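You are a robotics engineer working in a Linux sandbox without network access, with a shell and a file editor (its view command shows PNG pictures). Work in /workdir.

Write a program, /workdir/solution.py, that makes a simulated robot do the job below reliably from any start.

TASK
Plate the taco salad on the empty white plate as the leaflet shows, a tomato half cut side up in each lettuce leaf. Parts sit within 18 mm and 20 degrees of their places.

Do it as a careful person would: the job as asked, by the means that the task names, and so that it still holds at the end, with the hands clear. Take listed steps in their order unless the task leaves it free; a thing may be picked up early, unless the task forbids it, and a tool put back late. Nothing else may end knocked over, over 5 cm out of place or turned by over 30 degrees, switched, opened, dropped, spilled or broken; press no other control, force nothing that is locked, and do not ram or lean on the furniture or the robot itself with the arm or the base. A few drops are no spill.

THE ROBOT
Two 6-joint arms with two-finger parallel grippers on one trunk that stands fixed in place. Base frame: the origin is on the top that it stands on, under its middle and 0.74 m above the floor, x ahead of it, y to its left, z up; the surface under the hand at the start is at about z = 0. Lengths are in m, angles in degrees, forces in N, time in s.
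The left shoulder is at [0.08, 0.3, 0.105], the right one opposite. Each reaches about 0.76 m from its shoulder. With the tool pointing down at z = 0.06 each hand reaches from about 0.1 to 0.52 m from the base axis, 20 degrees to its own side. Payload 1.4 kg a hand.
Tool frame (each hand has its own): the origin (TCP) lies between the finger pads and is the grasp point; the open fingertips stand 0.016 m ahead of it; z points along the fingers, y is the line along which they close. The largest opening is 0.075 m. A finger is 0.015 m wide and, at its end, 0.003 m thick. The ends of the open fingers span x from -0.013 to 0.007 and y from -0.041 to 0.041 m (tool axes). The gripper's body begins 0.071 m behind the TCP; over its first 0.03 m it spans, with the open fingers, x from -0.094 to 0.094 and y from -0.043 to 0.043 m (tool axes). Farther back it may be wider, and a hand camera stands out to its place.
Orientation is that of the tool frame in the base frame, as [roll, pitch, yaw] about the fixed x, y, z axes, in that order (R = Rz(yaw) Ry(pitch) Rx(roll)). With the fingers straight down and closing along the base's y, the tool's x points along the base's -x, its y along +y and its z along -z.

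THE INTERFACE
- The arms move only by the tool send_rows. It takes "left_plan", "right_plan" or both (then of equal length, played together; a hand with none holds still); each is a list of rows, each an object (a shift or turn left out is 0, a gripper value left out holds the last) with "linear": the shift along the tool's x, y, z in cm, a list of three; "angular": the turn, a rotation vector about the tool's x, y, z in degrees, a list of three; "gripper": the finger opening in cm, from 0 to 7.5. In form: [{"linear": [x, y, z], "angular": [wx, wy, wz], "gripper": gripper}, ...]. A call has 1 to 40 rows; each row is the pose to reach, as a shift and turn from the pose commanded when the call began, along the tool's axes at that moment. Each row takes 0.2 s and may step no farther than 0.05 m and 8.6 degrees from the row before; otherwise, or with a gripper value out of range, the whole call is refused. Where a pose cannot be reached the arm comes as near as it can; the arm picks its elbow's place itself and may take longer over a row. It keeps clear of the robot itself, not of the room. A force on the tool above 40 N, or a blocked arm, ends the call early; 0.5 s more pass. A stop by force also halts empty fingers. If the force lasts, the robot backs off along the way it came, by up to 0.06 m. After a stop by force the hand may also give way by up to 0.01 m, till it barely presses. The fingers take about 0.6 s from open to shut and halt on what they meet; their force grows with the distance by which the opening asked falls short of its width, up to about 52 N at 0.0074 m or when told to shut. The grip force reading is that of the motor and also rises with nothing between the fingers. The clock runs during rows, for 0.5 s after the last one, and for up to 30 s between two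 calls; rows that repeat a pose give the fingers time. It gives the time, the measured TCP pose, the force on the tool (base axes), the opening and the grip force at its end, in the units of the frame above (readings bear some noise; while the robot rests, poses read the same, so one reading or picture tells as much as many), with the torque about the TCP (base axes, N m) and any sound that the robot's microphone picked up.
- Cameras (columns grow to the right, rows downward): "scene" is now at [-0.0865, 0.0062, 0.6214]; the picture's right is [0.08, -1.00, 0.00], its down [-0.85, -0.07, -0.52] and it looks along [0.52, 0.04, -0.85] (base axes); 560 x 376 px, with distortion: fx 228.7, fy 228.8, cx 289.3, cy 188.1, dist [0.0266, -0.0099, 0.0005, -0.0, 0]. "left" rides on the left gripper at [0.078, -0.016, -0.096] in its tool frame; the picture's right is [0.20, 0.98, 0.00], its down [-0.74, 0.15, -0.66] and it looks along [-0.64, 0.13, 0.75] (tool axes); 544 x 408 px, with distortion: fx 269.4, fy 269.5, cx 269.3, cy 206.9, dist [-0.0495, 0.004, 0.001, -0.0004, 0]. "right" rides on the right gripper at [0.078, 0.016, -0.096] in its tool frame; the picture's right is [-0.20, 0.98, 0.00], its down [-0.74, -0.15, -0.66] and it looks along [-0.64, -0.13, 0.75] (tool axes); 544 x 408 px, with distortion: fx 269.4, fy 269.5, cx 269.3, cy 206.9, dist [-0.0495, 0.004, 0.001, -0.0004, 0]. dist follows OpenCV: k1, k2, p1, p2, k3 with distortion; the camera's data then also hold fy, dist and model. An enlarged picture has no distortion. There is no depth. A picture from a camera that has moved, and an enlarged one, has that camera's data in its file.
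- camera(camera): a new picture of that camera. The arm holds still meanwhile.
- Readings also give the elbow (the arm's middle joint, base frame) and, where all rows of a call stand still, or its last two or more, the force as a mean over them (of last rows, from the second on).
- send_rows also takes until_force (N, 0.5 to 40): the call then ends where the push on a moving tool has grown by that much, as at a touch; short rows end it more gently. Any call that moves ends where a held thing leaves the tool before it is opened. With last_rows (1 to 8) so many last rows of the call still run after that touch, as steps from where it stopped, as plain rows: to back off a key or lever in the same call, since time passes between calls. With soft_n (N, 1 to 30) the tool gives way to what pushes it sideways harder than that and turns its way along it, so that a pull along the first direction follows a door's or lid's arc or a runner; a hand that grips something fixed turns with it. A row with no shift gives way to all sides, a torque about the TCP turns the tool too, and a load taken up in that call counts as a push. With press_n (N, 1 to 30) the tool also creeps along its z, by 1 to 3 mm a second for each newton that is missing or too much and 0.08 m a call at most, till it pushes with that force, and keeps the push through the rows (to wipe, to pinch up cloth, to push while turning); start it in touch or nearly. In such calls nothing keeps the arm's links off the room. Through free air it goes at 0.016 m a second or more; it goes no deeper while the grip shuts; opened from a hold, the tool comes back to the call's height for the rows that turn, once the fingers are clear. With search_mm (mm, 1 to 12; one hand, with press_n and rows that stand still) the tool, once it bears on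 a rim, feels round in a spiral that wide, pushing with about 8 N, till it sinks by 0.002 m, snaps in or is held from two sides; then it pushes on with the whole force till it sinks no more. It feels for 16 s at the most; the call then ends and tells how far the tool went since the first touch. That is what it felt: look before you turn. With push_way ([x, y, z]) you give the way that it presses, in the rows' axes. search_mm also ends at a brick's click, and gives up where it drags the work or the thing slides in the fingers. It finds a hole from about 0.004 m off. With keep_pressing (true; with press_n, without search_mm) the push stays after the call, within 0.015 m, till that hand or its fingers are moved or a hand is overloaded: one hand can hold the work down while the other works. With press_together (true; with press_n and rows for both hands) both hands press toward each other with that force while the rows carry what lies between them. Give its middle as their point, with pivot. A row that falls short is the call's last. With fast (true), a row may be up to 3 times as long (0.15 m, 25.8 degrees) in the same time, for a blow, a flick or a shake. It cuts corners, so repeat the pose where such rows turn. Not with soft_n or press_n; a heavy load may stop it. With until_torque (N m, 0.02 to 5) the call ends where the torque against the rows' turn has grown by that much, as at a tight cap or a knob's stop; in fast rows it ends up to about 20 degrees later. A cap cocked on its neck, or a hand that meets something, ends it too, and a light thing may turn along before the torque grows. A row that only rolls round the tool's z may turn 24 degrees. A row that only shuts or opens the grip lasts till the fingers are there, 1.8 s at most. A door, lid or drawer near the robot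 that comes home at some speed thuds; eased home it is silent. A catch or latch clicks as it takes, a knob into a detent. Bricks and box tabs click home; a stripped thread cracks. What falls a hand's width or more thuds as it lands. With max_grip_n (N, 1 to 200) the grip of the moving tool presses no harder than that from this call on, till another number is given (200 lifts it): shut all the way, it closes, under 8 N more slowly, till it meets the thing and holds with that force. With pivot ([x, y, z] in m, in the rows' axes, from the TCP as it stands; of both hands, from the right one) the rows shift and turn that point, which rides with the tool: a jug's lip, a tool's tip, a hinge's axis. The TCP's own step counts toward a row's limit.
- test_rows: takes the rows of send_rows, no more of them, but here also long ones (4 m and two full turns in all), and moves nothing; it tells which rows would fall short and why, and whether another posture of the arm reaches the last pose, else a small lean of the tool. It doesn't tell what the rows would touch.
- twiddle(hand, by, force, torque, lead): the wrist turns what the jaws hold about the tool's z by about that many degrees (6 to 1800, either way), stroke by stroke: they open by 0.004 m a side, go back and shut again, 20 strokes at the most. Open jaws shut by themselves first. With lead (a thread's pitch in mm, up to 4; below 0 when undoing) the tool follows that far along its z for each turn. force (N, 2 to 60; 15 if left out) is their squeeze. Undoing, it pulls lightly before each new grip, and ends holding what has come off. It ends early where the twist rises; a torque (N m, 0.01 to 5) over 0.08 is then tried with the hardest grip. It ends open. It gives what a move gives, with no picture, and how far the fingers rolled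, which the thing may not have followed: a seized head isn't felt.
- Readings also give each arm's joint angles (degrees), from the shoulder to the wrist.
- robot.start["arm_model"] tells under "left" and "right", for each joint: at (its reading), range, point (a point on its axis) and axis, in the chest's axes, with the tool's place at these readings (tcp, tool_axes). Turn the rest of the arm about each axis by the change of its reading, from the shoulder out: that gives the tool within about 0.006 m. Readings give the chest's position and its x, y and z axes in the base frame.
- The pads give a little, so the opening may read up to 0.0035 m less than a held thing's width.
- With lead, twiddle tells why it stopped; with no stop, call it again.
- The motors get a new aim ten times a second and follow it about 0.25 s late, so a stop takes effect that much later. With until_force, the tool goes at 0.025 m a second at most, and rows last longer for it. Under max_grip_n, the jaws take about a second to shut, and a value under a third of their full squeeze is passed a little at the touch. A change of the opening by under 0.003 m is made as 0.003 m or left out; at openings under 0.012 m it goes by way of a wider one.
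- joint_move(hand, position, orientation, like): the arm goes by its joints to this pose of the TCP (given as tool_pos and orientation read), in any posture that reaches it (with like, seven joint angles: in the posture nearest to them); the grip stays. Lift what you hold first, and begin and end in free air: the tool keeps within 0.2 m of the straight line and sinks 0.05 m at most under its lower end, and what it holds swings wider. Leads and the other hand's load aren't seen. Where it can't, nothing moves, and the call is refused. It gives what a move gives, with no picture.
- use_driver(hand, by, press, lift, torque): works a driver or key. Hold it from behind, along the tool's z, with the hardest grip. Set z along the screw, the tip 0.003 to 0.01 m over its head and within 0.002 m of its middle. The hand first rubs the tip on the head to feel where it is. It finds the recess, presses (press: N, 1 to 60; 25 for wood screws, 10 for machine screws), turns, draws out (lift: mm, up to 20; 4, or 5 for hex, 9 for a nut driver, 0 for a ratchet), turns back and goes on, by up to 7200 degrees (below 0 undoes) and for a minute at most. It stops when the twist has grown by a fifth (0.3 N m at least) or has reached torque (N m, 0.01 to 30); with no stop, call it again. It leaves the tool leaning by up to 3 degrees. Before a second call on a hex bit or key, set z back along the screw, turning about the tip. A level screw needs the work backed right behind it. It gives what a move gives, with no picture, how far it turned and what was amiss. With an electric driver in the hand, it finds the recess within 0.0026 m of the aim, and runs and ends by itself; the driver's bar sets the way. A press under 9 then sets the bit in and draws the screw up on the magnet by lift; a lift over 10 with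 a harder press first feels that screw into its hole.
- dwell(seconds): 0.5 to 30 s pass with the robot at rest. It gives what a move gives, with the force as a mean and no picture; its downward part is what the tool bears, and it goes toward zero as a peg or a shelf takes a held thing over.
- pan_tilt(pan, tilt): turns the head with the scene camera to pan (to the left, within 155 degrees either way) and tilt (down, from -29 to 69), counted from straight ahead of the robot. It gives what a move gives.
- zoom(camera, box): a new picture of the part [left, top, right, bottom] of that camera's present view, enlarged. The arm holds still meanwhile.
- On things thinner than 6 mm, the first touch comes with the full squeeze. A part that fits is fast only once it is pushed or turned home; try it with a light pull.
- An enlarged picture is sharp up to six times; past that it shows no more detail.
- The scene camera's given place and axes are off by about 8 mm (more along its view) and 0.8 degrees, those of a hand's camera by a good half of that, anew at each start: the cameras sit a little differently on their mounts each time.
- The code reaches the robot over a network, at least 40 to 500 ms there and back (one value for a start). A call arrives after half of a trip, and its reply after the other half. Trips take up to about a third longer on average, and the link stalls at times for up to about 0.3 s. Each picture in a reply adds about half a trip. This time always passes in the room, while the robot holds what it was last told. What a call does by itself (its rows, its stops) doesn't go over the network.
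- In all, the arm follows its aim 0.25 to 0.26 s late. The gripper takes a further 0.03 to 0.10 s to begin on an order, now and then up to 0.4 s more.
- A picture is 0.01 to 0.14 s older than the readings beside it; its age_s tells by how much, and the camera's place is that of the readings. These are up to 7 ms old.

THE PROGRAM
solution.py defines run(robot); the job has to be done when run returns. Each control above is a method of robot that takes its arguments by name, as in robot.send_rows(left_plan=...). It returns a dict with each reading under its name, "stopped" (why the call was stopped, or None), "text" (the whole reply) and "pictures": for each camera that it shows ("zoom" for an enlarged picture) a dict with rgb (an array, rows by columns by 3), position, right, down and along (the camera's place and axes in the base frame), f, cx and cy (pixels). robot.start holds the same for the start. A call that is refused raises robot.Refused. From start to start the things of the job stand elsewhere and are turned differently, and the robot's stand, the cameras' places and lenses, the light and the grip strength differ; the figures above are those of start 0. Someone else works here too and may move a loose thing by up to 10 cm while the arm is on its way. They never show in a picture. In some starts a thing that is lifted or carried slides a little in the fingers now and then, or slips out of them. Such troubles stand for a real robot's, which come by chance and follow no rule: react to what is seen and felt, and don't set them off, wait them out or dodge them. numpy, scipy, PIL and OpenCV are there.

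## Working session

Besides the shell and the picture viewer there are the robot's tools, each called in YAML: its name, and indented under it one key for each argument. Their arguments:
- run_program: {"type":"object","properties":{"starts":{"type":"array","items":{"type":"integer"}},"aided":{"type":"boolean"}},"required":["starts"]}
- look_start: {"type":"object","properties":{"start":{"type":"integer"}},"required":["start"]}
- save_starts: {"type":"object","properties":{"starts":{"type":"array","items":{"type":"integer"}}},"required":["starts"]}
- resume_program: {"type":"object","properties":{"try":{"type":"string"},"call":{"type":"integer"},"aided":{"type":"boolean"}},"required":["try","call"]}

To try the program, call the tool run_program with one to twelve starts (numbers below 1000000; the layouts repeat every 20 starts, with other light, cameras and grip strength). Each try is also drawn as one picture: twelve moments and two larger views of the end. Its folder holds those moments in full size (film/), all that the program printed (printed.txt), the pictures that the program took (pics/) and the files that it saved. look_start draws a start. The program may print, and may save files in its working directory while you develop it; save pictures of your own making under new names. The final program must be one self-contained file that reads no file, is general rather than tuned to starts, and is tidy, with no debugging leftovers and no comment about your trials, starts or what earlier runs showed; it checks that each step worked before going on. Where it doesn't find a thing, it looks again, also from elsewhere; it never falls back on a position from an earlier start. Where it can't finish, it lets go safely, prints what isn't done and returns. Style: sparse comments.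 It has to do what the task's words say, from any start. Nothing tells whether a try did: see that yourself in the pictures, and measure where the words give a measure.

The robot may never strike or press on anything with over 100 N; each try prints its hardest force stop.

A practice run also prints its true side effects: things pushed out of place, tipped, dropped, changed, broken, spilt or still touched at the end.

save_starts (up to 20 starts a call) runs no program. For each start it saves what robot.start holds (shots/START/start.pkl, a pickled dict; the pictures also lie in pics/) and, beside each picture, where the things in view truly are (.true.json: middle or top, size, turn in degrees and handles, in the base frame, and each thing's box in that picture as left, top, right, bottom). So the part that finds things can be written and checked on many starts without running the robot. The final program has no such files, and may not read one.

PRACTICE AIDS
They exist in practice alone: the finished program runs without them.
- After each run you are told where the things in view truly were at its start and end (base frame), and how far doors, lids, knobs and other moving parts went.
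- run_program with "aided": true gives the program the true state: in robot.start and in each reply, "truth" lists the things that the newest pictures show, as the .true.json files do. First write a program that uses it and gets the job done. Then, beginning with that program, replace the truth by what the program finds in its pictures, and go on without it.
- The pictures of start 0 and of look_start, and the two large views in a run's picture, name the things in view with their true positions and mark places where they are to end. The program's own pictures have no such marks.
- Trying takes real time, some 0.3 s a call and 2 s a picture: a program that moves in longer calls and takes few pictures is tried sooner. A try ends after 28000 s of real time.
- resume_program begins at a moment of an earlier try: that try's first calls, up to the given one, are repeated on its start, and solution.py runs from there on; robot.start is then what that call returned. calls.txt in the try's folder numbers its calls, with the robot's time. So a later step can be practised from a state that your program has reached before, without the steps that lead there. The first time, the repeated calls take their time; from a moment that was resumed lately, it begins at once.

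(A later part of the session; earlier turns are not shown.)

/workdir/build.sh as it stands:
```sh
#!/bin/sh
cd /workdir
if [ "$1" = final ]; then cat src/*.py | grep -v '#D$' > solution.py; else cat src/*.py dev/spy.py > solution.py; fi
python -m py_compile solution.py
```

```bash
cd /workdir; for s in 340 359; do echo == $s; grep -v '^  \(in hand\|rim\|set down\|detour\)' runs/111_start$s/log.txt | cut -c1-150 | grep -v '^SURVEY' | tail -45; done
```

```text
== 340
  miss [-0.2  0.8  1.9] [-1.7 -0.2 -2.6] then [ 1.6 -0.2  2.7]
  put (0.36 1.00) [ 4.1 -0.8  0.5] yaw -1 tilt 0 | err [-4. -5. -0.] yaw -0 ttilt 0 z 0.017
options [(8.2, -68, 'r', False), (13.3, -68, 'r', True)]
  hover leaf True (0.46 1.00) shift [-1.8  1.6  5.1] z 6.3 tilt 0 | err [-4.1 -2.  -1.2] yaw 0 ttilt 0 z 0.018
  shut True 0.0444 2.5 tilt 0 opening 68 elbow 136
  put (0.54 1.00) [ 1.3 -2.   1.8] yaw 3 tilt 0 | err [-6.3 -2.2  1.3] yaw -1 ttilt 0 z 0.017
options [(3.5, -68, 'r', False), (4.1, 0, 'r', False)]
  hover tomato True (0.06 1.00) shift [ 2.3 -1.4  0.5] z 7.8 tilt 0 | err [-5.9 -2.1  1.1] yaw -68 ttilt 0 z 0.015
  shut True 0.0293 1.4 tilt 0 opening 52 elbow 106
  leaf 0.43 0.74 0.7
  put (0.09 1.00) [ 1.3 -3.1 -1.7] yaw -15 tilt 0 | err [-4.9 -2.8 -1.3] yaw -82 ttilt 0 z 0.017
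options [(7.2, 0, 'r', False), (7.8, 68, 'r', False)]
  hover tomato True (0.13 1.00) shift [-1.2 -5.  -3.4] z 2.3 tilt 45 | err [-10.3  -1.7   1.1] yaw 61 ttilt 47 z 0.011
  shut True 0.0293 2.6 tilt 16 opening 52 elbow 117
  leaf 0.28 0.63 -2.4
  put (0.15 0.98) [ 3.3 -0.4 -2. ] yaw -83 tilt 0 | err [-3.7 -4.  -1.6] yaw 74 ttilt 0 z 0.017
options [(8.4, 68, 'r', False), (14.0, 68, 'r', True)]
  hover tomato True (0.18 1.00) shift [ 5.5 -2.  -1.1] z 4.5 tilt 46 | err [-8.2  0.5  3.3] yaw 86 ttilt 44 z 0.011
  shut True 0.0293 1.7 tilt 6 opening 52 elbow 49
  leaf 0.36 0.82 -2.9
  put (0.17 1.00) [ 0.3  3.  -2.1] yaw 21 tilt 0 | err [-2.3 -0.9 -1.7] yaw -77 ttilt 0 z 0.017
options [(2.7, 156, 'l', False), (4.2, -156, 'l', False)]
  hover salsa True (0.07 1.00) shift [-2.5  3.5  1.9] z 8.0 tilt 0 | err [-2.1  2.9  1. ] yaw -37 ttilt 0 z 0.022
  shut True 0.0447 6.9 tilt 11 opening 67 elbow 119
  put (0.44 1.00) [ 0.2  0.3 -1.5] yaw 8 tilt 0 | err [-5.8 -2.8 -1.5] yaw -43 ttilt 0 z 0.021
options [(4.2, -156, 'l', False), (7.0, -156, 'r', False)]
  refused 1.7 12
  hover sour cream True (0.06 1.00) shift [-2.3 -0.2 -2.9] z 1.5 tilt 0 | err [-4.3 -2.   1.5] yaw 65 ttilt 0 z 0.015
  shut True 0.0438 3.9 tilt 20 opening 67 elbow 136
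  put (0.16 1.00) [ 0.9 -0.8  2. ] yaw -37 tilt 0 | err [-3.6 -1.9  2. ] yaw 42 ttilt 0 z 0.021
options [(5.2, 115, 'r', False), (5.2, 115, 'r', False)]
  hover lime True (0.20 1.00) shift [-0.6  3.5 -1.1] z 5.5 tilt 0 | err [-7.3  2.2 -1.5] yaw -0 ttilt 0 z 0.019
  shut True 0.0409 4.4 tilt 0 opening 64 elbow 119
  put (1.15 1.00) [1.4 3.4 0. ] yaw 0 tilt 0 | err [-7.7 -2.5  0. ] yaw 1 ttilt 0 z 0.018
options [(8.9, -115, 'r', True), (1002.2, -115, 'l', False)]
  hover lime True (0.19 1.00) shift [ 1.  -0.7 -0.2] z 6.4 tilt 0 | err [-5.5 -1.7 -0.6] yaw -0 ttilt 0 z 0.019
  shut True 0.0406 7.5 tilt 0 opening 64 elbow 131
  put (0.24 1.00) [1.6 0.1 1.5] yaw 89 tilt 0 | err [-1.1 -1.4  1.5] yaw -1 ttilt 0 z 0.012
options [(3.0, -115, 'l', False), (4.8, -115, 'r', False)]
  hover lime True (0.12 1.00) shift [ 0.  -5.3  1.3] z 1.6 tilt 0 | err [-2.4 -6.3  1.6] yaw 2 ttilt 0 z 0.012
  shut True 0.0403 7.8 tilt 0 opening 64 elbow 115
  put (0.43 0.98) [ 0.6 -2.4 -1. ] yaw 0 tilt 0 | err [-2.4 -3.2 -1. ] yaw 2 ttilt 0 z 0.018
The taco salad is plated.
FINAL tries {} cpu 62
SCORE bow5/-3 lea7/0 lea9/3 lea3/2 tom7 tom7 tom6 sou0 sal3 lim7/-1 lim2/-3
== 359
  shut True 0.0445 2.9 tilt 0 opening 68 elbow 105
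  put (0.36 1.00) [3.  2.1 0.3] yaw -1 tilt 0 | err [-3.1  4.1 -0.2] yaw 1 ttilt 0 z 0.017
options [(10.6, 68, 'r', False), (14.1, 68, 'r', True)]
  hover leaf True (0.41 1.00) shift [-3.1  1.   5.7] z 7.4 tilt 0 | err [-0.1  0.3 -0.1] yaw 2 ttilt 0 z 0.018
  shut True 0.0445 2.3 tilt 20 opening 68 elbow 128
  put (0.53 1.00) [2.5 1.6 2.6] yaw 0 tilt 0 | err [-4.3  2.5  2.1] yaw 1 ttilt 0 z 0.017
options [(3.2, -68, 'r', False), (3.6, -68, 'r', False)]
  hover tomato True (0.06 1.00) shift [ 1.5  0.1 -0.9] z 6.7 tilt 0 | err [2.1 4.9 0. ] yaw 52 ttilt 0 z 0.015
  shut True 0.0293 1.3 tilt 0 opening 52 elbow 113
  leaf 0.34 0.8 -2.1
  put (0.09 1.00) [ 1.8 -4.  -2.3] yaw -17 tilt 0 | err [-0.1  1.9 -2. ] yaw 52 ttilt 0 z 0.017
options [(4.3, 0, 'r', False), (4.4, 0, 'r', False)]
  hover tomato True (0.06 1.00) shift [ 0.7  0.3 -0.8] z 6.6 tilt 0 | err [ 1.8  5.3 -0. ] yaw 66 ttilt 0 z 0.015
  shut True 0.0293 1.8 tilt 0 opening 52 elbow 105
  leaf 0.36 0.68 -1.1
  put (0.13 1.00) [ 3.6 -0.4 -2.7] yaw 2 tilt 0 | err [-0.5  3.8 -2.4] yaw 69 ttilt 0 z 0.017
options [(5.3, 68, 'r', False), (1003.9, 68, 'l', False)]
  hover tomato True (0.06 1.00) shift [-0.9 -1.9  0.2] z 7.5 tilt 0 | err [0.5 1.2 0.8] yaw -48 ttilt 0 z 0.015
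  touch 29.3 1.1
  shut True 0.0285 2.7 tilt 10 opening 52 elbow 122
  leaf 0.36 0.76 -0.6
  put (0.16 1.00) [ 2.   3.5 -1.9] yaw -13 tilt 0 | err [-2.5  4.3 -1.6] yaw -60 ttilt 0 z 0.017
options [(2.0, -156, 'l', False), (2.3, 156, 'l', False)]
  hover sour cream True (0.08 1.00) shift [-2.8  2.3  1.9] z 6.1 tilt 0 | err [-5.2  5.6 -0.9] yaw -71 ttilt 0 z 0.022
  shut True 0.0441 6.4 tilt 0 opening 67 elbow 135
  put (0.23 1.00) [-1.4 -2.6  3.2] yaw 2 tilt 0 | err [-1.2  3.1  3.2] yaw -68 ttilt 0 z 0.021
options [(2.2, 156, 'l', False), (1002.1, 156, 'r', False)]
  hover salsa True (0.09 1.00) shift [0.6 0.8 1.7] z 6.7 tilt 0 | err [-3.9  3.9 -0.3] yaw -41 ttilt 0 z 0.022
  shut True 0.0437 6.7 tilt 0 opening 67 elbow 133
  put (0.34 1.00) [-1.  -0.5  0.7] yaw 21 tilt 0 | err [-1.5  3.2  0.7] yaw -50 ttilt 0 z 0.021
options [(4.4, 115, 'r', False), (4.9, 115, 'r', False)]
  hover lime True (0.19 1.00) shift [ 2.1  0.4 -1.1] z 5.7 tilt 0 | err [ 3.7  2.2 -1.3] yaw 1 ttilt 0 z 0.019
  shut True 0.0406 5.8 tilt 0 opening 64 elbow 128
  put (0.61 1.00) [ 1.  -1.3  1.7] yaw 2 tilt 0 | err [-4.2  0.3  1.7] yaw 3 ttilt 0 z 0.018
options [(11.7, -115, 'r', True), (87.7, -115, 'r', False)]
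  hover lime True (0.17 1.00) shift [ 0.2 -0.9 -0. ] z 7.0 tilt 0 | err [ 1.5  0.8 -0. ] yaw 2 ttilt 0 z 0.019
  shut True 0.0413 6.6 tilt 5 opening 64 elbow 137
  put (0.29 1.00) [0.6 0.1 2.6] yaw -46 tilt 0 | err [-0.2  1.5  2.6] yaw 0 ttilt 0 z 0.012
options [(3.7, -115, 'l', False), (14.8, -115, 'r', False)]
  hover lime True (0.12 1.00) shift [-0.6  2.   2.5] z 2.7 tilt 0 | err [-1.4  3.6  2.7] yaw -0 ttilt 0 z 0.012
  shut True 0.0402 7.8 tilt 0 opening 62 elbow 75
  put (0.55 1.00) [-1.1 -0.   0.4] yaw -1 tilt 0 | err [-1.9  2.7  0.4] yaw 1 ttilt 0 z 0.018
The taco salad is plated.
FINAL tries {} cpu 65
SCORE bow2/1 lea4/-1 lea4/0 lea2/-2 tom4 tom6 tom4 sou4 sal3 lim2/-1 lim2/-1
```

```bash
cd /workdir; ./build.sh final; cp solution.py dev/final_112.py; rm -rf dev/src_112; cp -r src dev/src_112; wc -l solution.py; awk 'length>120' solution.py; grep -n '#D\|open(\|pickle\|truth' solution.py; grep -n '#' solution.py | grep -v -- '-----'; python -m pyflakes solution.py 2>&1 | head; cat dev/judge.py
```

```text
1863 solution.py
603:    # From close by, red is taken to reach nearly up to the browns round it: a cut face seen aslant looks orange.
710:            # Very dark green may as well be the part's shadow.
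921:# A part that has slipped from the fingers may lie this high, on top of another, and tip more than usual.
1175:# The leaflet's steps: each part with its bearing from the plate's middle, counted from the far side.
1187:# The grip force, in N, for the parts that are firm enough to shut on.
1189:# How far a part may lean when it is set down, in degrees.
1727:        # Inside a leaf the fingers open higher up, where they don't push against its ends.
python3.13: No module named pyflakes
"""lines: start facing | plate x y | bowl x y yaw | salsa x y | sour x y | 3x leaf x y yaw | 3x tomato x y | 2x lime x y yaw (mm, deg)"""
import sys,numpy as np
for line in sys.stdin:
    if not line.strip(): continue
    g=[np.array(p.split(),float) for p in line.split('|')]
    (s,f),pl=g[0],g[1]; worst=[0,0]
    def chk(p,bear,r,face=None,per=360):
        a=np.radians(f+bear); d=np.hypot(*(p[:2]-pl-r*np.array([np.cos(a),np.sin(a)])))
        return d,(0 if face is None else abs((p[2]-(f+bear+face)+per/2)%per-per/2))
    res=[chk(g[2],0,0,-90),chk(g[3],156,91),chk(g[4],-156,91)]
    res+=[min(chk(p,b,91,90,180) for p in g[5].reshape(3,3)) for b in(0,68,-68)]
    res+=[min(chk(p,b,91) for p in g[6].reshape(3,2)) for b in(0,68,-68)]
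    res+=[min(chk(p,b,91,-90) for p in g[7].reshape(2,3)) for b in(115,-115)]
    res=np.array(res); print(int(s),'worst mm %.0f deg %.0f'%tuple(res.max(0)),'OK' if (res.max(0)<(18,20)).all() else 'FAIL')
```

run_program:
  starts: [383,384,386,389,390,395,396,398,399,400,413,414]

```text
start 383: the program ran to its end; ended at 648 s after 424 calls; force stops 0; side effects: none; picture: runs/112_start383/film.png
truly, at the start (base frame, m): serving plate middle [0.344, 0.111, 0.012], turned -89.0 degrees; filled tortilla bowl middle [0.438, 0.355, 0.034], turned -172.0 degrees; salsa pot middle [0.314, 0.37, 0.022], turned -120.0 degrees; sour cream pot middle [0.212, 0.329, 0.02], turned 1.0 degrees; lettuce leaf middle [0.249, -0.151, 0.018], turned -84.0 degrees; vine tomato half middle [0.469, -0.242, 0.015], turned -73.0 degrees; lettuce leaf middle [0.35, -0.14, 0.018], turned -91.0 degrees; vine tomato half middle [0.262, -0.287, 0.015], turned 65.0 degrees; lettuce leaf middle [0.435, -0.107, 0.018], turned -112.0 degrees; vine tomato half middle [0.374, -0.309, 0.015], turned -13.0 degrees; lime wedge middle [0.311, -0.255, 0.019], turned -90.0 degrees; lime wedge middle [0.176, -0.094, 0.012], turned 147.0 degrees; prep board middle [0.35, 0.375, 0.004], turned -90.0 degrees; prep board middle [0.35, -0.195, 0.004], turned -90.0 degrees; plating leaflet middle [0.62, 0.096, 0.133], turned -91.0 degrees; checked tea towel middle [0.367, 0.635, 0.024], its own corners [[0.404, 0.584, 0.001], [0.246, 0.652, 0.001], [0.293, 0.568, 0.001], [0.553, 0.699, 0.001]], 17% lying open
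truly, at the end (base frame, m): serving plate middle [0.344, 0.111, 0.012], turned -89.0 degrees; filled tortilla bowl middle [0.341, 0.107, 0.033], turned -88.0 degrees; salsa pot middle [0.258, 0.144, 0.021], turned 153.0 degrees; sour cream pot middle [0.26, 0.073, 0.021], turned -112.0 degrees; lettuce leaf middle [0.44, 0.11, 0.017], turned 94.0 degrees; vine tomato half middle [0.376, 0.026, 0.017], turned 169.0 degrees; lettuce leaf middle [0.374, 0.197, 0.017], turned -21.0 degrees; vine tomato half middle [0.377, 0.197, 0.017], turned 153.0 degrees; lettuce leaf middle [0.377, 0.025, 0.017], turned -157.0 degrees; vine tomato half middle [0.442, 0.11, 0.017], turned -74.0 degrees; lime wedge middle [0.305, 0.19, 0.018], turned 23.0 degrees; lime wedge middle [0.305, 0.027, 0.018], turned 157.0 degrees; checked tea towel middle [0.367, 0.635, 0.024], its own corners [[0.404, 0.584, 0.001], [0.246, 0.652, 0.001], [0.293, 0.568, 0.001], [0.553, 0.699, 0.001]], 17% lying open
the left arm finds no way with the bowl; looking again
The taco salad is plated.

start 384: the program ran to its end; ended at 899 s after 516 calls; force stops 0; side effects: none; picture: runs/112_start384/film.png
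truly, at the start (base frame, m): serving plate middle [0.36, 0.1, 0.012], turned -90.0 degrees; filled tortilla bowl middle [0.395, 0.419, 0.034], turned 136.0 degrees; salsa pot middle [0.185, 0.329, 0.015], turned 0.0 degrees; sour cream pot middle [0.266, 0.408, 0.022], turned -33.0 degrees; lettuce leaf middle [0.208, -0.109, 0.014], turned 105.0 degrees; vine tomato half middle [0.384, -0.261, 0.015], turned -121.0 degrees; lettuce leaf middle [0.323, -0.158, 0.018], turned -102.0 degrees; vine tomato half middle [0.291, -0.319, 0.01], turned 32.0 degrees; lettuce leaf middle [0.476, -0.203, 0.018], turned 79.0 degrees; vine tomato half middle [0.473, -0.295, 0.015], turned 159.0 degrees; lime wedge middle [0.311, -0.255, 0.019], turned -90.0 degrees; lime wedge middle [0.256, -0.255, 0.019], turned -84.0 degrees; prep board middle [0.377, 0.362, 0.004], turned -89.0 degrees; prep board middle [0.35, -0.195, 0.004], turned -90.0 degrees; plating leaflet middle [0.625, 0.1, 0.133], turned -90.0 degrees; checked tea towel middle [0.367, 0.635, 0.024], its own corners [[0.404, 0.584, 0.001], [0.246, 0.652, 0.001], [0.293, 0.568, 0.001], [0.553, 0.699, 0.001]], 17% lying open
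truly, at the end (base frame, m): serving plate middle [0.36, 0.1, 0.012], turned -90.0 degrees; filled tortilla bowl middle [0.361, 0.103, 0.033], turned -90.0 degrees; salsa pot middle [0.276, 0.135, 0.021], turned 147.0 degrees; sour cream pot middle [0.278, 0.061, 0.021], turned 96.0 degrees; lettuce leaf middle [0.458, 0.099, 0.017], turned 88.0 degrees; vine tomato half middle [0.393, 0.014, 0.017], turned -94.0 degrees; lettuce leaf middle [0.394, 0.013, 0.017], turned -159.0 degrees; vine tomato half middle [0.458, 0.103, 0.017], turned 140.0 degrees; lettuce leaf middle [0.395, 0.188, 0.017], turned 161.0 degrees; vine tomato half middle [0.397, 0.189, 0.017], turned 120.0 degrees; lime wedge middle [0.322, 0.019, 0.018], turned 156.0 degrees; lime wedge middle [0.321, 0.184, 0.018], turned 26.0 degrees; checked tea towel middle [0.367, 0.635, 0.024], its own corners [[0.404, 0.584, 0.001], [0.246, 0.652, 0.001], [0.293, 0.568, 0.001], [0.553, 0.699, 0.001]], 17% lying open
The taco salad is plated.

start 386: the program ran to its end; ended at 901 s after 701 calls; force stops 0; side effects: none; picture: runs/112_start386/film.png
truly, at the start (base frame, m): serving plate middle [0.36, 0.15, 0.012], turned -90.0 degrees; filled tortilla bowl middle [0.431, 0.492, 0.034], turned 15.0 degrees; salsa pot middle [0.187, 0.357, 0.015], turned -104.0 degrees; sour cream pot middle [0.165, 0.431, 0.015], turned -22.0 degrees; lettuce leaf middle [0.225, -0.055, 0.018], turned 177.0 degrees; vine tomato half middle [0.358, -0.248, 0.015], turned 103.0 degrees; lettuce leaf middle [0.27, -0.129, 0.018], turned -17.0 degrees; vine tomato half middle [0.477, -0.241, 0.015], turned 153.0 degrees; lettuce leaf middle [0.438, -0.052, 0.018], turned -150.0 degrees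; vine tomato half middle [0.459, -0.169, 0.015], turned -116.0 degrees; lime wedge middle [0.311, -0.205, 0.019], turned -90.0 degrees; lime wedge middle [0.256, -0.205, 0.019], turned -84.0 degrees; prep board middle [0.372, 0.444, 0.004], turned -86.0 degrees; prep board middle [0.35, -0.145, 0.004], turned -90.0 degrees; plating leaflet middle [0.623, 0.144, 0.133], turned -90.0 degrees; checked tea towel middle [0.367, 0.685, 0.024], its own corners [[0.404, 0.634, 0.001], [0.246, 0.702, 0.001], [0.293, 0.618, 0.001], [0.553, 0.749, 0.001]], 17% lying open
truly, at the end (base frame, m): serving plate middle [0.36, 0.15, 0.012], turned -90.0 degrees; filled tortilla bowl middle [0.36, 0.154, 0.033], turned -90.0 degrees; salsa pot middle [0.276, 0.187, 0.021], turned 135.0 degrees; sour cream pot middle [0.277, 0.11, 0.021], turned 109.0 degrees; lettuce leaf middle [0.453, 0.152, 0.017], turned 91.0 degrees; vine tomato half middle [0.453, 0.152, 0.017], turned 125.0 degrees; lettuce leaf middle [0.394, 0.238, 0.017], turned -23.0 degrees; vine tomato half middle [0.395, 0.24, 0.017], turned -133.0 degrees; lettuce leaf middle [0.396, 0.064, 0.017], turned 22.0 degrees; vine tomato half middle [0.395, 0.064, 0.017], turned -160.0 degrees; lime wedge middle [0.322, 0.066, 0.018], turned 155.0 degrees; lime wedge middle [0.319, 0.233, 0.018], turned 26.0 degrees; checked tea towel middle [0.367, 0.685, 0.024], its own corners [[0.404, 0.634, 0.001], [0.246, 0.702, 0.001], [0.293, 0.618, 0.001], [0.553, 0.749, 0.001]], 17% lying open
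the lime slipped; looking again
The taco salad is plated.

start 389: the program ran to its end; ended at 1488 s after 763 calls; force stops 0; side effects: none; picture: runs/112_start389/film.png
truly, at the start (base frame, m): serving plate middle [0.352, 0.107, 0.012], turned -89.0 degrees; filled tortilla bowl middle [0.386, 0.355, 0.034], turned -163.0 degrees; salsa pot middle [0.203, 0.31, 0.019], turned -92.0 degrees; lettuce leaf middle [0.209, -0.113, 0.015], turned 0.0 degrees; vine tomato half middle [0.463, -0.256, 0.015], turned -76.0 degrees; lettuce leaf middle [0.325, -0.114, 0.018], turned 77.0 degrees; vine tomato half middle [0.485, -0.308, 0.01], turned 95.0 degrees; lettuce leaf middle [0.456, -0.152, 0.018], turned 9.0 degrees; vine tomato half middle [0.366, -0.308, 0.015], turned -75.0 degrees; lime wedge middle [0.311, -0.255, 0.019], turned -90.0 degrees; lime wedge middle [0.256, -0.255, 0.019], turned -84.0 degrees; prep board middle [0.35, 0.375, 0.004], turned -90.0 degrees; prep board middle [0.35, -0.195, 0.004], turned -90.0 degrees; plating leaflet middle [0.629, 0.085, 0.133], turned -88.0 degrees; checked tea towel middle [0.367, 0.635, 0.024], its own corners [[0.404, 0.584, 0.001], [0.246, 0.652, 0.001], [0.293, 0.568, 0.001], [0.553, 0.699, 0.001]], 17% lying open
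truly, at the end (base frame, m): serving plate middle [0.352, 0.107, 0.012], turned -89.0 degrees; filled tortilla bowl middle [0.351, 0.102, 0.033], turned -90.0 degrees; salsa pot middle [0.269, 0.143, 0.021], turned 49.0 degrees; sour cream pot middle [0.269, 0.068, 0.021], turned 160.0 degrees; lettuce leaf middle [0.386, 0.191, 0.017], turned 159.0 degrees; vine tomato half middle [0.387, 0.022, 0.017], turned -153.0 degrees; lettuce leaf middle [0.448, 0.106, 0.017], turned -92.0 degrees; vine tomato half middle [0.488, -0.27, 0.013], turned 85.0 degrees; lettuce leaf middle [0.387, 0.021, 0.017], turned 22.0 degrees; vine tomato half middle [0.449, 0.107, 0.017], turned -95.0 degrees; lime wedge middle [0.315, 0.025, 0.018], turned 156.0 degrees; lime wedge middle [0.316, 0.192, 0.018], turned 23.0 degrees; checked tea towel middle [0.367, 0.635, 0.024], its own corners [[0.404, 0.584, 0.001], [0.246, 0.652, 0.001], [0.293, 0.568, 0.001], [0.553, 0.699, 0.001]], 17% lying open
the tomato slipped; looking again
the right arm finds no way with the tomato; looking again
the right arm finds no way with the tomato; looking again
the right arm finds no way with the tomato; looking again
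the right arm finds no way with the tomato; looking again
the right arm finds no way with the tomato; looking again
the right arm finds no way with the tomato; looking again
the right arm finds no way with the tomato; looking again
the right arm finds no way with the tomato; looking again
the right arm finds no way with the tomato; looking again
the right arm finds no way with the tomato; looking again
the right arm finds no way with the tomato; looking again
the right arm finds no way with the tomato; looking again
the right arm finds no way with the tomato; looking again
the right arm finds no way with the tomato; looking again
the right arm finds no way with the tomato; looking again
the right arm finds no way with the tomato; looking again
the right arm finds no way with the tomato; looking again
the right arm finds no way with the tomato; looking again
the right arm finds no way with the tomato; looking again
the right arm finds no way with the tomato; looking again
the right arm finds no way with the tomato; looking again
the right arm finds no way with the tomato; looking again
the right arm finds no way with the tomato; looking again
the right arm finds no way with the tomato; looking again
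the right arm finds no way with the tomato; looking again
the right arm finds no way with the tomato; looking again
the right arm finds no way with the tomato; looking again
the right arm finds no way with the tomato; looking again
the right arm finds no way with the tomato; looking again
the right arm finds no way with the tomato; looking again
the right arm finds no way with the tomato; looking again
the lime is not where it was; looking again
the right arm finds no way with the tomato; looking again
the right arm finds no way with the tomato; looking again
the right arm finds no way with the tomato; looking again
the right arm finds no way with the tomato; looking again
the right arm finds no way with the tomato; looking again
the right arm finds no way with the tomato; looking again
the right arm finds no way with the tomato; looking again
the right arm finds no way with the tomato; looking again
the right arm finds no way with the tomato; looking again
the right arm finds no way with the tomato; looking again
Not done: tomato at 68 degrees

start 390: the program ran to its end; ended at 753 s after 453 calls; force stops 0; side effects: none; picture: runs/112_start390/film.png
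truly, at the start (base frame, m): serving plate middle [0.36, 0.1, 0.012], turned -90.0 degrees; filled tortilla bowl middle [0.399, 0.455, 0.034], turned 82.0 degrees; salsa pot middle [0.279, 0.343, 0.022], turned 16.0 degrees; sour cream pot middle [0.203, 0.326, 0.015], turned 33.0 degrees; lettuce leaf middle [0.267, -0.14, 0.018], turned -86.0 degrees; vine tomato half middle [0.489, -0.311, 0.008], turned -54.0 degrees; lettuce leaf middle [0.35, -0.14, 0.018], turned -91.0 degrees; vine tomato half middle [0.398, -0.218, 0.015], turned 89.0 degrees; lettuce leaf middle [0.435, -0.114, 0.018], turned -99.0 degrees; vine tomato half middle [0.352, -0.321, 0.01], turned -108.0 degrees; lime wedge middle [0.311, -0.255, 0.019], turned -90.0 degrees; lime wedge middle [0.172, -0.078, 0.012], turned 29.0 degrees; prep board middle [0.353, 0.396, 0.004], turned -79.0 degrees; prep board middle [0.35, -0.195, 0.004], turned -90.0 degrees; plating leaflet middle [0.625, 0.1, 0.133], turned -90.0 degrees; checked tea towel middle [0.367, 0.635, 0.024], its own corners [[0.404, 0.584, 0.001], [0.246, 0.652, 0.001], [0.293, 0.568, 0.001], [0.553, 0.699, 0.001]], 17% lying open
truly, at the end (base frame, m): serving plate middle [0.36, 0.1, 0.012], turned -90.0 degrees; filled tortilla bowl middle [0.361, 0.101, 0.033], turned -89.0 degrees; salsa pot middle [0.274, 0.137, 0.021], turned -70.0 degrees; sour cream pot middle [0.279, 0.061, 0.021], turned -164.0 degrees; lettuce leaf middle [0.456, 0.099, 0.017], turned 88.0 degrees; vine tomato half middle [0.396, 0.188, 0.017], turned -49.0 degrees; lettuce leaf middle [0.394, 0.189, 0.017], turned -19.0 degrees; vine tomato half middle [0.394, 0.012, 0.017], turned 113.0 degrees; lettuce leaf middle [0.394, 0.013, 0.017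], turned -160.0 degrees; vine tomato half middle [0.459, 0.1, 0.017], turned 3.0 degrees; lime wedge middle [0.322, 0.019, 0.018], turned 155.0 degrees; lime wedge middle [0.32, 0.183, 0.018], turned 26.0 degrees; checked tea towel middle [0.367, 0.635, 0.024], its own corners [[0.404, 0.584, 0.001], [0.246, 0.652, 0.001], [0.293, 0.568, 0.001], [0.553, 0.699, 0.001]], 17% lying open; prep board middle [0.353, 0.396, 0.004], turned -79.0 degrees
The taco salad is plated.

start 395: the program ran to its end; ended at 783 s after 447 calls; force stops 0; side effects: none; picture: runs/112_start395/film.png
truly, at the start (base frame, m): serving plate middle [0.36, 0.1, 0.012], turned -90.0 degrees; filled tortilla bowl middle [0.411, 0.341, 0.034], turned -104.0 degrees; salsa pot middle [0.282, 0.414, 0.022], turned 158.0 degrees; lettuce leaf middle [0.204, -0.128, 0.014], turned 42.0 degrees; vine tomato half middle [0.445, -0.225, 0.015], turned -90.0 degrees; lettuce leaf middle [0.311, -0.106, 0.018], turned -51.0 degrees; vine tomato half middle [0.431, -0.317, 0.011], turned 173.0 degrees; lettuce leaf middle [0.463, -0.149, 0.018], turned -28.0 degrees; vine tomato half middle [0.365, -0.225, 0.015], turned -90.0 degrees; lime wedge middle [0.311, -0.255, 0.019], turned -90.0 degrees; lime wedge middle [0.256, -0.255, 0.019], turned -84.0 degrees; prep board middle [0.35, 0.375, 0.004], turned -90.0 degrees; prep board middle [0.35, -0.195, 0.004], turned -90.0 degrees; plating leaflet middle [0.625, 0.1, 0.133], turned -90.0 degrees; checked tea towel middle [0.367, 0.635, 0.024], its own corners [[0.404, 0.584, 0.001], [0.246, 0.652, 0.001], [0.293, 0.568, 0.001], [0.553, 0.699, 0.001]], 17% lying open
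truly, at the end (base frame, m): serving plate middle [0.36, 0.1, 0.012], turned -90.0 degrees; filled tortilla bowl middle [0.357, 0.098, 0.033], turned -90.0 degrees; salsa pot middle [0.275, 0.138, 0.021], turned 39.0 degrees; sour cream pot middle [0.277, 0.063, 0.021], turned -171.0 degrees; lettuce leaf middle [0.398, 0.188, 0.017], turned -18.0 degrees; vine tomato half middle [0.459, 0.099, 0.018], turned -1.0 degrees; lettuce leaf middle [0.396, 0.013, 0.017], turned -160.0 degrees; vine tomato half middle [0.399, 0.189, 0.017], turned -36.0 degrees; lettuce leaf middle [0.455, 0.099, 0.017], turned -91.0 degrees; vine tomato half middle [0.395, 0.011, 0.017], turned -83.0 degrees; lime wedge middle [0.323, 0.016, 0.018], turned 154.0 degrees; lime wedge middle [0.324, 0.184, 0.018], turned 25.0 degrees; checked tea towel middle [0.367, 0.635, 0.024], its own corners [[0.404, 0.584, 0.001], [0.246, 0.652, 0.001], [0.293, 0.568, 0.001], [0.553, 0.699, 0.001]], 17% lying open; prep board middle [0.35, 0.375, 0.004], turned -90.0 degrees
The taco salad is plated.

start 396: the program ran to its end; ended at 670 s after 433 calls; force stops 0; side effects: none; picture: runs/112_start396/film.png
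truly, at the start (base frame, m): serving plate middle [0.338, 0.003, 0.012], turned -88.0 degrees; filled tortilla bowl middle [0.459, 0.319, 0.034], turned 67.0 degrees; salsa pot middle [0.169, 0.222, 0.015], turned -171.0 degrees; sour cream pot middle [0.207, 0.32, 0.019], turned 19.0 degrees; lettuce leaf middle [0.274, -0.236, 0.018], turned -90.0 degrees; vine tomato half middle [0.274, -0.415, 0.01], turned -171.0 degrees; lettuce leaf middle [0.356, -0.242, 0.018], turned -95.0 degrees; vine tomato half middle [0.366, -0.394, 0.015], turned 15.0 degrees; lettuce leaf middle [0.478, -0.339, 0.018], turned -86.0 degrees; vine tomato half middle [0.458, -0.194, 0.015], turned -156.0 degrees; lime wedge middle [0.309, -0.354, 0.019], turned -94.0 degrees; lime wedge middle [0.175, -0.247, 0.012], turned -87.0 degrees; prep board middle [0.35, 0.275, 0.004], turned -90.0 degrees; prep board middle [0.352, -0.296, 0.004], turned -94.0 degrees; checked tea towel middle [0.367, 0.535, 0.024], its own corners [[0.404, 0.484, 0.001], [0.246, 0.552, 0.001], [0.293, 0.468, 0.001], [0.553, 0.599, 0.001]], 17% lying open; plating leaflet middle [0.627, -0.067, 0.133], turned -88.0 degrees
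truly, at the end (base frame, m): serving plate middle [0.338, 0.003, 0.012], turned -88.0 degrees; filled tortilla bowl middle [0.34, 0.004, 0.033], turned -88.0 degrees; salsa pot middle [0.253, 0.04, 0.021], turned -8.0 degrees; sour cream pot middle [0.255, -0.037, 0.021], turned -103.0 degrees; lettuce leaf middle [0.433, 0.004, 0.017], turned -89.0 degrees; vine tomato half middle [0.374, 0.092, 0.017], turned -35.0 degrees; lettuce leaf middle [0.373, -0.083, 0.017], turned -161.0 degrees; vine tomato half middle [0.432, 0.002, 0.017], turned 7.0 degrees; lettuce leaf middle [0.375, 0.091, 0.017], turned -18.0 degrees; vine tomato half middle [0.372, -0.083, 0.017], turned -142.0 degrees; lime wedge middle [0.302, 0.085, 0.018], turned 23.0 degrees; lime wedge middle [0.3, -0.081, 0.018], turned 156.0 degrees; checked tea towel middle [0.367, 0.535, 0.024], its own corners [[0.404, 0.484, 0.001], [0.246, 0.552, 0.001], [0.293, 0.468, 0.001], [0.553, 0.599, 0.001]], 17% lying open
The taco salad is plated.

start 398: the program ran to its end; ended at 719 s after 437 calls; force stops 0; side effects: none; picture: runs/112_start398/film.png
truly, at the start (base frame, m): serving plate middle [0.315, 0.097, 0.012], turned -87.0 degrees; filled tortilla bowl middle [0.363, 0.476, 0.034], turned 88.0 degrees; sour cream pot middle [0.28, 0.325, 0.022], turned 93.0 degrees; lettuce leaf middle [0.21, -0.119, 0.016], turned 5.0 degrees; vine tomato half middle [0.474, -0.252, 0.015], turned -10.0 degrees; lettuce leaf middle [0.35, -0.14, 0.018], turned -91.0 degrees; vine tomato half middle [0.426, -0.257, 0.015], turned -81.0 degrees; lettuce leaf middle [0.458, -0.119, 0.018], turned -134.0 degrees; vine tomato half middle [0.365, -0.225, 0.015], turned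 -90.0 degrees; lime wedge middle [0.311, -0.255, 0.019], turned -90.0 degrees; lime wedge middle [0.256, -0.255, 0.019], turned -84.0 degrees; prep board middle [0.352, 0.402, 0.004], turned -94.0 degrees; prep board middle [0.35, -0.195, 0.004], turned -90.0 degrees; plating leaflet middle [0.629, 0.113, 0.133], turned -90.0 degrees; checked tea towel middle [0.367, 0.635, 0.024], its own corners [[0.404, 0.584, 0.001], [0.246, 0.652, 0.001], [0.293, 0.568, 0.001], [0.553, 0.699, 0.001]], 17% lying open
truly, at the end (base frame, m): serving plate middle [0.315, 0.097, 0.012], turned -87.0 degrees; filled tortilla bowl middle [0.313, 0.097, 0.033], turned -92.0 degrees; salsa pot middle [0.233, 0.133, 0.021], turned 49.0 degrees; sour cream pot middle [0.229, 0.06, 0.021], turned -72.0 degrees; lettuce leaf middle [0.407, 0.099, 0.017], turned 96.0 degrees; vine tomato half middle [0.355, 0.185, 0.017], turned 65.0 degrees; lettuce leaf middle [0.348, 0.011, 0.017], turned -161.0 degrees; vine tomato half middle [0.41, 0.098, 0.017], turned -54.0 degrees; lettuce leaf middle [0.354, 0.183, 0.017], turned -25.0 degrees; vine tomato half middle [0.347, 0.009, 0.017], turned -86.0 degrees; lime wedge middle [0.281, 0.184, 0.018], turned 22.0 degrees; lime wedge middle [0.273, 0.015, 0.018], turned 154.0 degrees; checked tea towel middle [0.367, 0.635, 0.024], its own corners [[0.404, 0.584, 0.001], [0.246, 0.652, 0.001], [0.293, 0.568, 0.001], [0.553, 0.699, 0.001]], 17% lying open; prep board middle [0.352, 0.402, 0.004], turned -94.0 degrees
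The taco salad is plated.

start 399: the program ran to its end; ended at 678 s after 471 calls; force stops 0; side effects: none; picture: runs/112_start399/film.png
truly, at the start (base frame, m): serving plate middle [0.272, 0.004, 0.012], turned -88.0 degrees; filled tortilla bowl middle [0.371, 0.349, 0.034], turned 101.0 degrees; salsa pot middle [0.246, 0.296, 0.022], turned 62.0 degrees; sour cream pot middle [0.236, 0.214, 0.022], turned -49.0 degrees; lettuce leaf middle [0.2, -0.284, 0.018], turned 23.0 degrees; vine tomato half middle [0.375, -0.334, 0.015], turned 5.0 degrees; lettuce leaf middle [0.302, -0.243, 0.018], turned -91.0 degrees; vine tomato half middle [0.4, -0.387, 0.015], turned 173.0 degrees; lettuce leaf middle [0.385, -0.244, 0.018], turned -96.0 degrees; vine tomato half middle [0.312, -0.397, 0.015], turned -84.0 degrees; lime wedge middle [0.263, -0.358, 0.019], turned -90.0 degrees; lime wedge middle [0.208, -0.358, 0.019], turned -84.0 degrees; prep board middle [0.296, 0.282, 0.004], turned -93.0 degrees; prep board middle [0.302, -0.298, 0.004], turned -90.0 degrees; checked tea towel middle [0.317, 0.535, 0.024], its own corners [[0.354, 0.484, 0.001], [0.196, 0.552, 0.001], [0.243, 0.468, 0.001], [0.503, 0.599, 0.001]], 17% lying open; plating leaflet middle [0.548, -0.007, 0.133], turned -89.0 degrees
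truly, at the end (base frame, m): serving plate middle [0.272, 0.004, 0.012], turned -88.0 degrees; filled tortilla bowl middle [0.272, 0.002, 0.033], turned -92.0 degrees; salsa pot middle [0.189, 0.04, 0.021], turned -133.0 degrees; sour cream pot middle [0.188, -0.033, 0.021], turned 122.0 degrees; lettuce leaf middle [0.307, 0.094, 0.017], turned 159.0 degrees; vine tomato half middle [0.308, -0.082, 0.017], turned 36.0 degrees; lettuce leaf middle [0.307, -0.082, 0.017], turned -158.0 degrees; vine tomato half middle [0.366, 0.005, 0.017], turned -97.0 degrees; lettuce leaf middle [0.365, 0.006, 0.017], turned -91.0 degrees; vine tomato half middle [0.31, 0.095, 0.017], turned 50.0 degrees; lime wedge middle [0.235, 0.087, 0.018], turned 24.0 degrees; lime wedge middle [0.234, -0.078, 0.018], turned 154.0 degrees; checked tea towel middle [0.317, 0.535, 0.024], its own corners [[0.354, 0.484, 0.001], [0.196, 0.552, 0.001], [0.243, 0.468, 0.001], [0.503, 0.599, 0.001]], 17% lying open; prep board middle [0.296, 0.282, 0.004], turned -93.0 degrees
the fingers missed the tomato; looking again
The taco salad is plated.

start 400: the program ran to its end; ended at 750 s after 414 calls; force stops 0; side effects: none; picture: runs/112_start400/film.png
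truly, at the start (base frame, m): serving plate middle [0.356, -0.005, 0.012], turned -93.0 degrees; filled tortilla bowl middle [0.444, 0.346, 0.034], turned -146.0 degrees; salsa pot middle [0.308, 0.285, 0.022], turned 76.0 degrees; sour cream pot middle [0.167, 0.245, 0.015], turned -65.0 degrees; lettuce leaf middle [0.235, -0.225, 0.018], turned 86.0 degrees; vine tomato half middle [0.488, -0.391, 0.011], turned 99.0 degrees; lettuce leaf middle [0.3, -0.225, 0.018], turned -93.0 degrees; vine tomato half middle [0.413, -0.346, 0.015], turned 135.0 degrees; lettuce leaf middle [0.433, -0.24, 0.018], turned -96.0 degrees; lime wedge middle [0.311, -0.355, 0.019], turned -90.0 degrees; lime wedge middle [0.256, -0.355, 0.019], turned -84.0 degrees; prep board middle [0.352, 0.29, 0.004], turned -96.0 degrees; prep board middle [0.35, -0.295, 0.004], turned -90.0 degrees; checked tea towel middle [0.367, 0.535, 0.024], its own corners [[0.404, 0.484, 0.001], [0.246, 0.552, 0.001], [0.293, 0.468, 0.001], [0.553, 0.599, 0.001]], 17% lying open; plating leaflet middle [0.625, 0.0, 0.133], turned -90.0 degrees
truly, at the end (base frame, m): serving plate middle [0.276, 0.054, 0.012], turned -93.0 degrees; filled tortilla bowl middle [0.271, 0.052, 0.033], turned -88.0 degrees; salsa pot middle [0.194, 0.09, 0.021], turned -128.0 degrees; sour cream pot middle [0.194, 0.014, 0.021], turned 130.0 degrees; lettuce leaf middle [0.311, 0.148, 0.017], turned 155.0 degrees; vine tomato half middle [0.314, 0.144, 0.017], turned -169.0 degrees; lettuce leaf middle [0.368, 0.052, 0.017], turned -95.0 degrees; vine tomato half middle [0.31, -0.032, 0.017], turned 157.0 degrees; lettuce leaf middle [0.31, -0.032, 0.017], turned -159.0 degrees; vine tomato half middle [0.367,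 0.052, 0.017], turned -158.0 degrees; lime wedge middle [0.241, -0.029, 0.018], turned 157.0 degrees; lime wedge middle [0.24, 0.137, 0.018], turned 24.0 degrees; checked tea towel middle [0.367, 0.535, 0.024], its own corners [[0.404, 0.484, 0.001], [0.246, 0.552, 0.001], [0.293, 0.468, 0.001], [0.553, 0.599, 0.001]], 17% lying open
The taco salad is plated.

start 413: the program ran to its end; ended at 860 s after 489 calls; force stops 0; side effects: none; picture: runs/112_start413/film.png
truly, at the start (base frame, m): serving plate middle [0.286, 0.154, 0.012], turned -92.0 degrees; filled tortilla bowl middle [0.443, 0.448, 0.033], turned -85.0 degrees; salsa pot middle [0.198, 0.358, 0.022], turned 83.0 degrees; sour cream pot middle [0.262, 0.369, 0.022], turned -84.0 degrees; lettuce leaf middle [0.174, -0.079, 0.018], turned 151.0 degrees; vine tomato half middle [0.414, -0.194, 0.015], turned 105.0 degrees; lettuce leaf middle [0.3, -0.09, 0.018], turned -91.0 degrees; vine tomato half middle [0.404, -0.252, 0.015], turned 6.0 degrees; lettuce leaf middle [0.33, -0.266, 0.016], turned 106.0 degrees; vine tomato half middle [0.315, -0.175, 0.015], turned -90.0 degrees; lime wedge middle [0.261, -0.205, 0.019], turned -90.0 degrees; lime wedge middle [0.206, -0.205, 0.019], turned -84.0 degrees; prep board middle [0.305, 0.418, 0.004], turned -90.0 degrees; prep board middle [0.3, -0.145, 0.004], turned -90.0 degrees; plating leaflet middle [0.565, 0.116, 0.133], turned -93.0 degrees; checked tea towel middle [0.317, 0.685, 0.024], its own corners [[0.354, 0.634, 0.001], [0.196, 0.702, 0.001], [0.243, 0.618, 0.001], [0.503, 0.749, 0.001]], 17% lying open
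truly, at the end (base frame, m): serving plate middle [0.286, 0.154, 0.012], turned -92.0 degrees; filled tortilla bowl middle [0.286, 0.155, 0.033], turned -86.0 degrees; salsa pot middle [0.199, 0.187, 0.021], turned -5.0 degrees; sour cream pot middle [0.203, 0.113, 0.021], turned 141.0 degrees; lettuce leaf middle [0.379, 0.159, 0.017], turned 95.0 degrees; vine tomato half middle [0.382, 0.159, 0.017], turned 176.0 degrees; lettuce leaf middle [0.32, 0.067, 0.017], turned -159.0 degrees; vine tomato half middle [0.319, 0.245, 0.017], turned -86.0 degrees; lettuce leaf middle [0.315, 0.246, 0.017], turned 167.0 degrees; vine tomato half middle [0.319, 0.069, 0.017], turned 95.0 degrees; lime wedge middle [0.249, 0.072, 0.018], turned 159.0 degrees; lime wedge middle [0.238, 0.237, 0.018], turned 28.0 degrees; checked tea towel middle [0.317, 0.685, 0.024], its own corners [[0.354, 0.634, 0.001], [0.196, 0.702, 0.001], [0.243, 0.618, 0.001], [0.503, 0.749, 0.001]], 17% lying open; prep board middle [0.305, 0.418, 0.004], turned -90.0 degrees
The taco salad is plated.

start 414: the program ran to its end; ended at 747 s after 426 calls; force stops 0; side effects: none; picture: runs/112_start414/film.png
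truly, at the start (base frame, m): serving plate middle [0.39, 0.113, 0.012], turned -138.0 degrees; filled tortilla bowl middle [0.66, 0.354, 0.034], turned -158.0 degrees; salsa pot middle [0.406, 0.377, 0.015], turned 48.0 degrees; sour cream pot middle [0.537, 0.289, 0.022], turned -126.0 degrees; lettuce leaf middle [0.169, 0.037, 0.018], turned 164.0 degrees; vine tomato half middle [0.044, -0.144, 0.01], turned -50.0 degrees; lettuce leaf middle [0.194, -0.087, 0.018], turned 135.0 degrees; vine tomato half middle [0.201, -0.277, 0.01], turned -179.0 degrees; lettuce leaf middle [0.296, -0.136, 0.018], turned -23.0 degrees; vine tomato half middle [0.17, -0.134, 0.015], turned -135.0 degrees; lime wedge middle [0.11, -0.117, 0.019], turned -135.0 degrees; lime wedge middle [0.072, -0.078, 0.019], turned -129.0 degrees; prep board middle [0.606, 0.291, 0.004], turned -142.0 degrees; prep board middle [0.18, -0.103, 0.004], turned -135.0 degrees; plating leaflet middle [0.584, -0.093, 0.133], turned -135.0 degrees; checked tea towel middle [0.78, 0.472, 0.024], its own corners [[0.769, 0.411, 0.001], [0.706, 0.57, 0.001], [0.679, 0.478, 0.001], [0.956, 0.386, 0.001]], 17% lying open
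truly, at the end (base frame, m): serving plate middle [0.39, 0.113, 0.012], turned -138.0 degrees; filled tortilla bowl middle [0.386, 0.111, 0.033], turned -136.0 degrees; salsa pot middle [0.361, 0.199, 0.021], turned 118.0 degrees; sour cream pot middle [0.303, 0.148, 0.021], turned -57.0 degrees; lettuce leaf middle [0.475, 0.151, 0.017], turned 111.0 degrees; vine tomato half middle [0.457, 0.047, 0.017], turned 119.0 degrees; lettuce leaf middle [0.354, 0.025, 0.017], turned -24.0 degrees; vine tomato half middle [0.478, 0.149, 0.017], turned 110.0 degrees; lettuce leaf middle [0.455, 0.046, 0.017], turned 43.0 degrees; vine tomato half middle [0.352, 0.024, 0.017], turned 111.0 degrees; lime wedge middle [0.306, 0.084, 0.018], turned 108.0 degrees; lime wedge middle [0.421, 0.199, 0.018], turned -21.0 degrees
The taco salad is plated.
```

```bash
cd /workdir/dev; python judge.py <<'E'
383 0|344 111|341 107 -88|258 144|260 73|440 110 94 374 197 -21 377 25 -157|376 26 377 197 442 110|305 190 23 305 27 157
384 0|360 100|361 103 -90|276 135|278 61|458 99 88 394 13 -159 395 188 161|393 14 458 103 397 189|322 19 156 321 184 26
386 0|360 150|360 154 -90|276 187|277 110|453 152 91 394 238 -23 396 64 22|453 152 395 240 395 64|322 66 155 319 233 26
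389 0|352 107|351 102 -90|269 143|269 68|386 191 159 448 106 -92 387 21 22|387 22 488 -270 449 107|315 25 156 316 192 23
390 0|360 100|361 101 -89|274 137|279 61|456 99 88 394 189 -19 394 13 -160|396 188 394 12 459 100|322 19 155 320 183 26
395 0|360 100|357 98 -90|275 138|277 63|398 188 -18 396 13 -160 455 99 -91|459 99 399 189 395 11|323 16 154 324 184 25
396 0|338 3|340 4 -88|253 40|255 -37|433 4 -89 373 -83 -161 375 91 -18|374 92 432 2 372 -83|302 85 23 300 -81 156
398 0|315 97|313 97 -92|233 133|229 60|407 99 96 348 11 -161 354 183 -25|355 185 410 98 347 9|281 184 22 273 15 154
399 0|272 4|272 2 -92|189 40|188 -33|307 94 159 307 -82 -158 365 6 -91|308 -82 366 5 310 95|235 87 24 234 -78 154
400 0|276 54|271 52 -88|194 90|194 14|311 148 155 368 52 -95 310 -32 -159|314 144 310 -32 367 52|241 -29 157 240 137 24
413 0|286 154|286 155 -86|199 187|203 113|379 159 95 320 67 -159 315 246 167|382 159 319 245 319 69|249 72 159 238 237 28
414 -45|390 113|386 111 -136|361 199|303 148|475 151 111 354 25 -24 455 46 43|457 47 478 149 352 24|306 84 108 421 199 -21
E
cd ../runs/112_start389; ls pics | wc -l; grep -n -i 'left the tool\|stopped' calls.txt | head; sed -n 200,330p calls.txt
```

```text
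383 worst mm 7 deg 4 OK
384 worst mm 8 deg 3 OK
386 worst mm 6 deg 1 OK
389 worst mm 105 deg 2 FAIL
390 worst mm 8 deg 3 OK
395 worst mm 8 deg 4 OK
396 worst mm 5 deg 4 OK
398 worst mm 7 deg 6 OK
399 worst mm 8 deg 2 OK
400 worst mm 10 deg 5 OK
413 worst mm 10 deg 9 OK
414 worst mm 6 deg 2 OK
716
200 369.9 s zoom
201 372.2 s send_rows
202 373.8 s send_rows
203 375.1 s dwell
204 376.9 s send_rows
205 378.1 s send_rows
206 379.1 s send_rows
207 380.1 s send_rows
208 381.6 s send_rows
209 383.1 s send_rows
210 384.1 s send_rows
211 385.6 s send_rows
212 388.1 s send_rows
213 389.3 s send_rows
214 390.3 s send_rows
215 393.1 s send_rows
216 397.9 s send_rows
217 398.2 s camera
218 398.8 s zoom
219 400.0 s zoom
220 400.6 s zoom
221 401.6 s zoom
222 402.1 s zoom
223 402.5 s zoom
224 403.0 s zoom
225 403.4 s zoom
226 411.5 s send_rows
227 412.8 s dwell
228 413.1 s zoom
229 419.5 s send_rows
230 419.8 s camera
231 420.3 s zoom
232 421.6 s zoom
233 422.3 s zoom
234 423.2 s zoom
235 429.4 s send_rows
236 430.7 s dwell
237 431.0 s zoom
238 433.3 s send_rows
239 434.7 s send_rows
240 436.0 s dwell
241 437.8 s send_rows
242 439.0 s send_rows
243 440.5 s send_rows
244 442.0 s send_rows
245 443.5 s send_rows
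246 449.1 s send_rows
247 450.4 s dwell
248 451.7 s dwell
249 452.0 s camera
250 455.8 s send_rows
251 457.4 s send_rows
252 458.6 s dwell
253 460.9 s send_rows
254 462.1 s send_rows
255 463.1 s send_rows
256 466.5 s send_rows
257 468.9 s send_rows
258 470.2 s dwell
259 470.5 s camera
260 478.5 s send_rows
261 478.8 s camera
262 479.3 s zoom
263 480.6 s zoom
264 481.2 s zoom
265 482.0 s zoom
266 488.4 s send_rows
267 489.7 s dwell
268 490.0 s zoom
269 496.4 s send_rows
270 496.7 s camera
271 497.2 s zoom
272 498.7 s zoom
273 499.3 s zoom
274 500.1 s zoom
275 506.6 s send_rows
276 507.9 s dwell
277 508.2 s zoom
278 514.5 s send_rows
279 514.8 s camera
280 515.3 s zoom
281 516.7 s zoom
282 517.3 s zoom
283 518.1 s zoom
284 524.2 s send_rows
285 525.5 s dwell
286 525.8 s zoom
287 532.0 s send_rows
288 532.3 s camera
289 532.8 s zoom
290 534.2 s zoom
291 534.8 s zoom
292 535.6 s zoom
293 542.0 s send_rows
294 543.3 s dwell
295 543.6 s zoom
296 550.1 s send_rows
297 550.4 s camera
298 550.9 s zoom
299 552.3 s zoom
300 553.1 s zoom
301 553.9 s zoom
302 560.5 s send_rows
303 561.8 s dwell
304 562.1 s zoom
305 568.7 s send_rows
306 569.0 s camera
307 569.5 s zoom
308 570.9 s zoom
309 571.6 s zoom
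310 572.4 s zoom
311 578.9 s send_rows
312 580.2 s dwell
313 580.5 s zoom
314 587.0 s send_rows
315 587.3 s camera
316 587.8 s zoom
317 589.2 s zoom
318 589.9 s zoom
319 590.5 s zoom
320 597.0 s send_rows
321 598.3 s dwell
322 598.6 s zoom
323 605.0 s send_rows
324 605.3 s camera
325 605.8 s zoom
326 607.2 s zoom
327 607.9 s zoom
328 608.6 s zoom
329 615.0 s send_rows
330 616.3 s dwell
```

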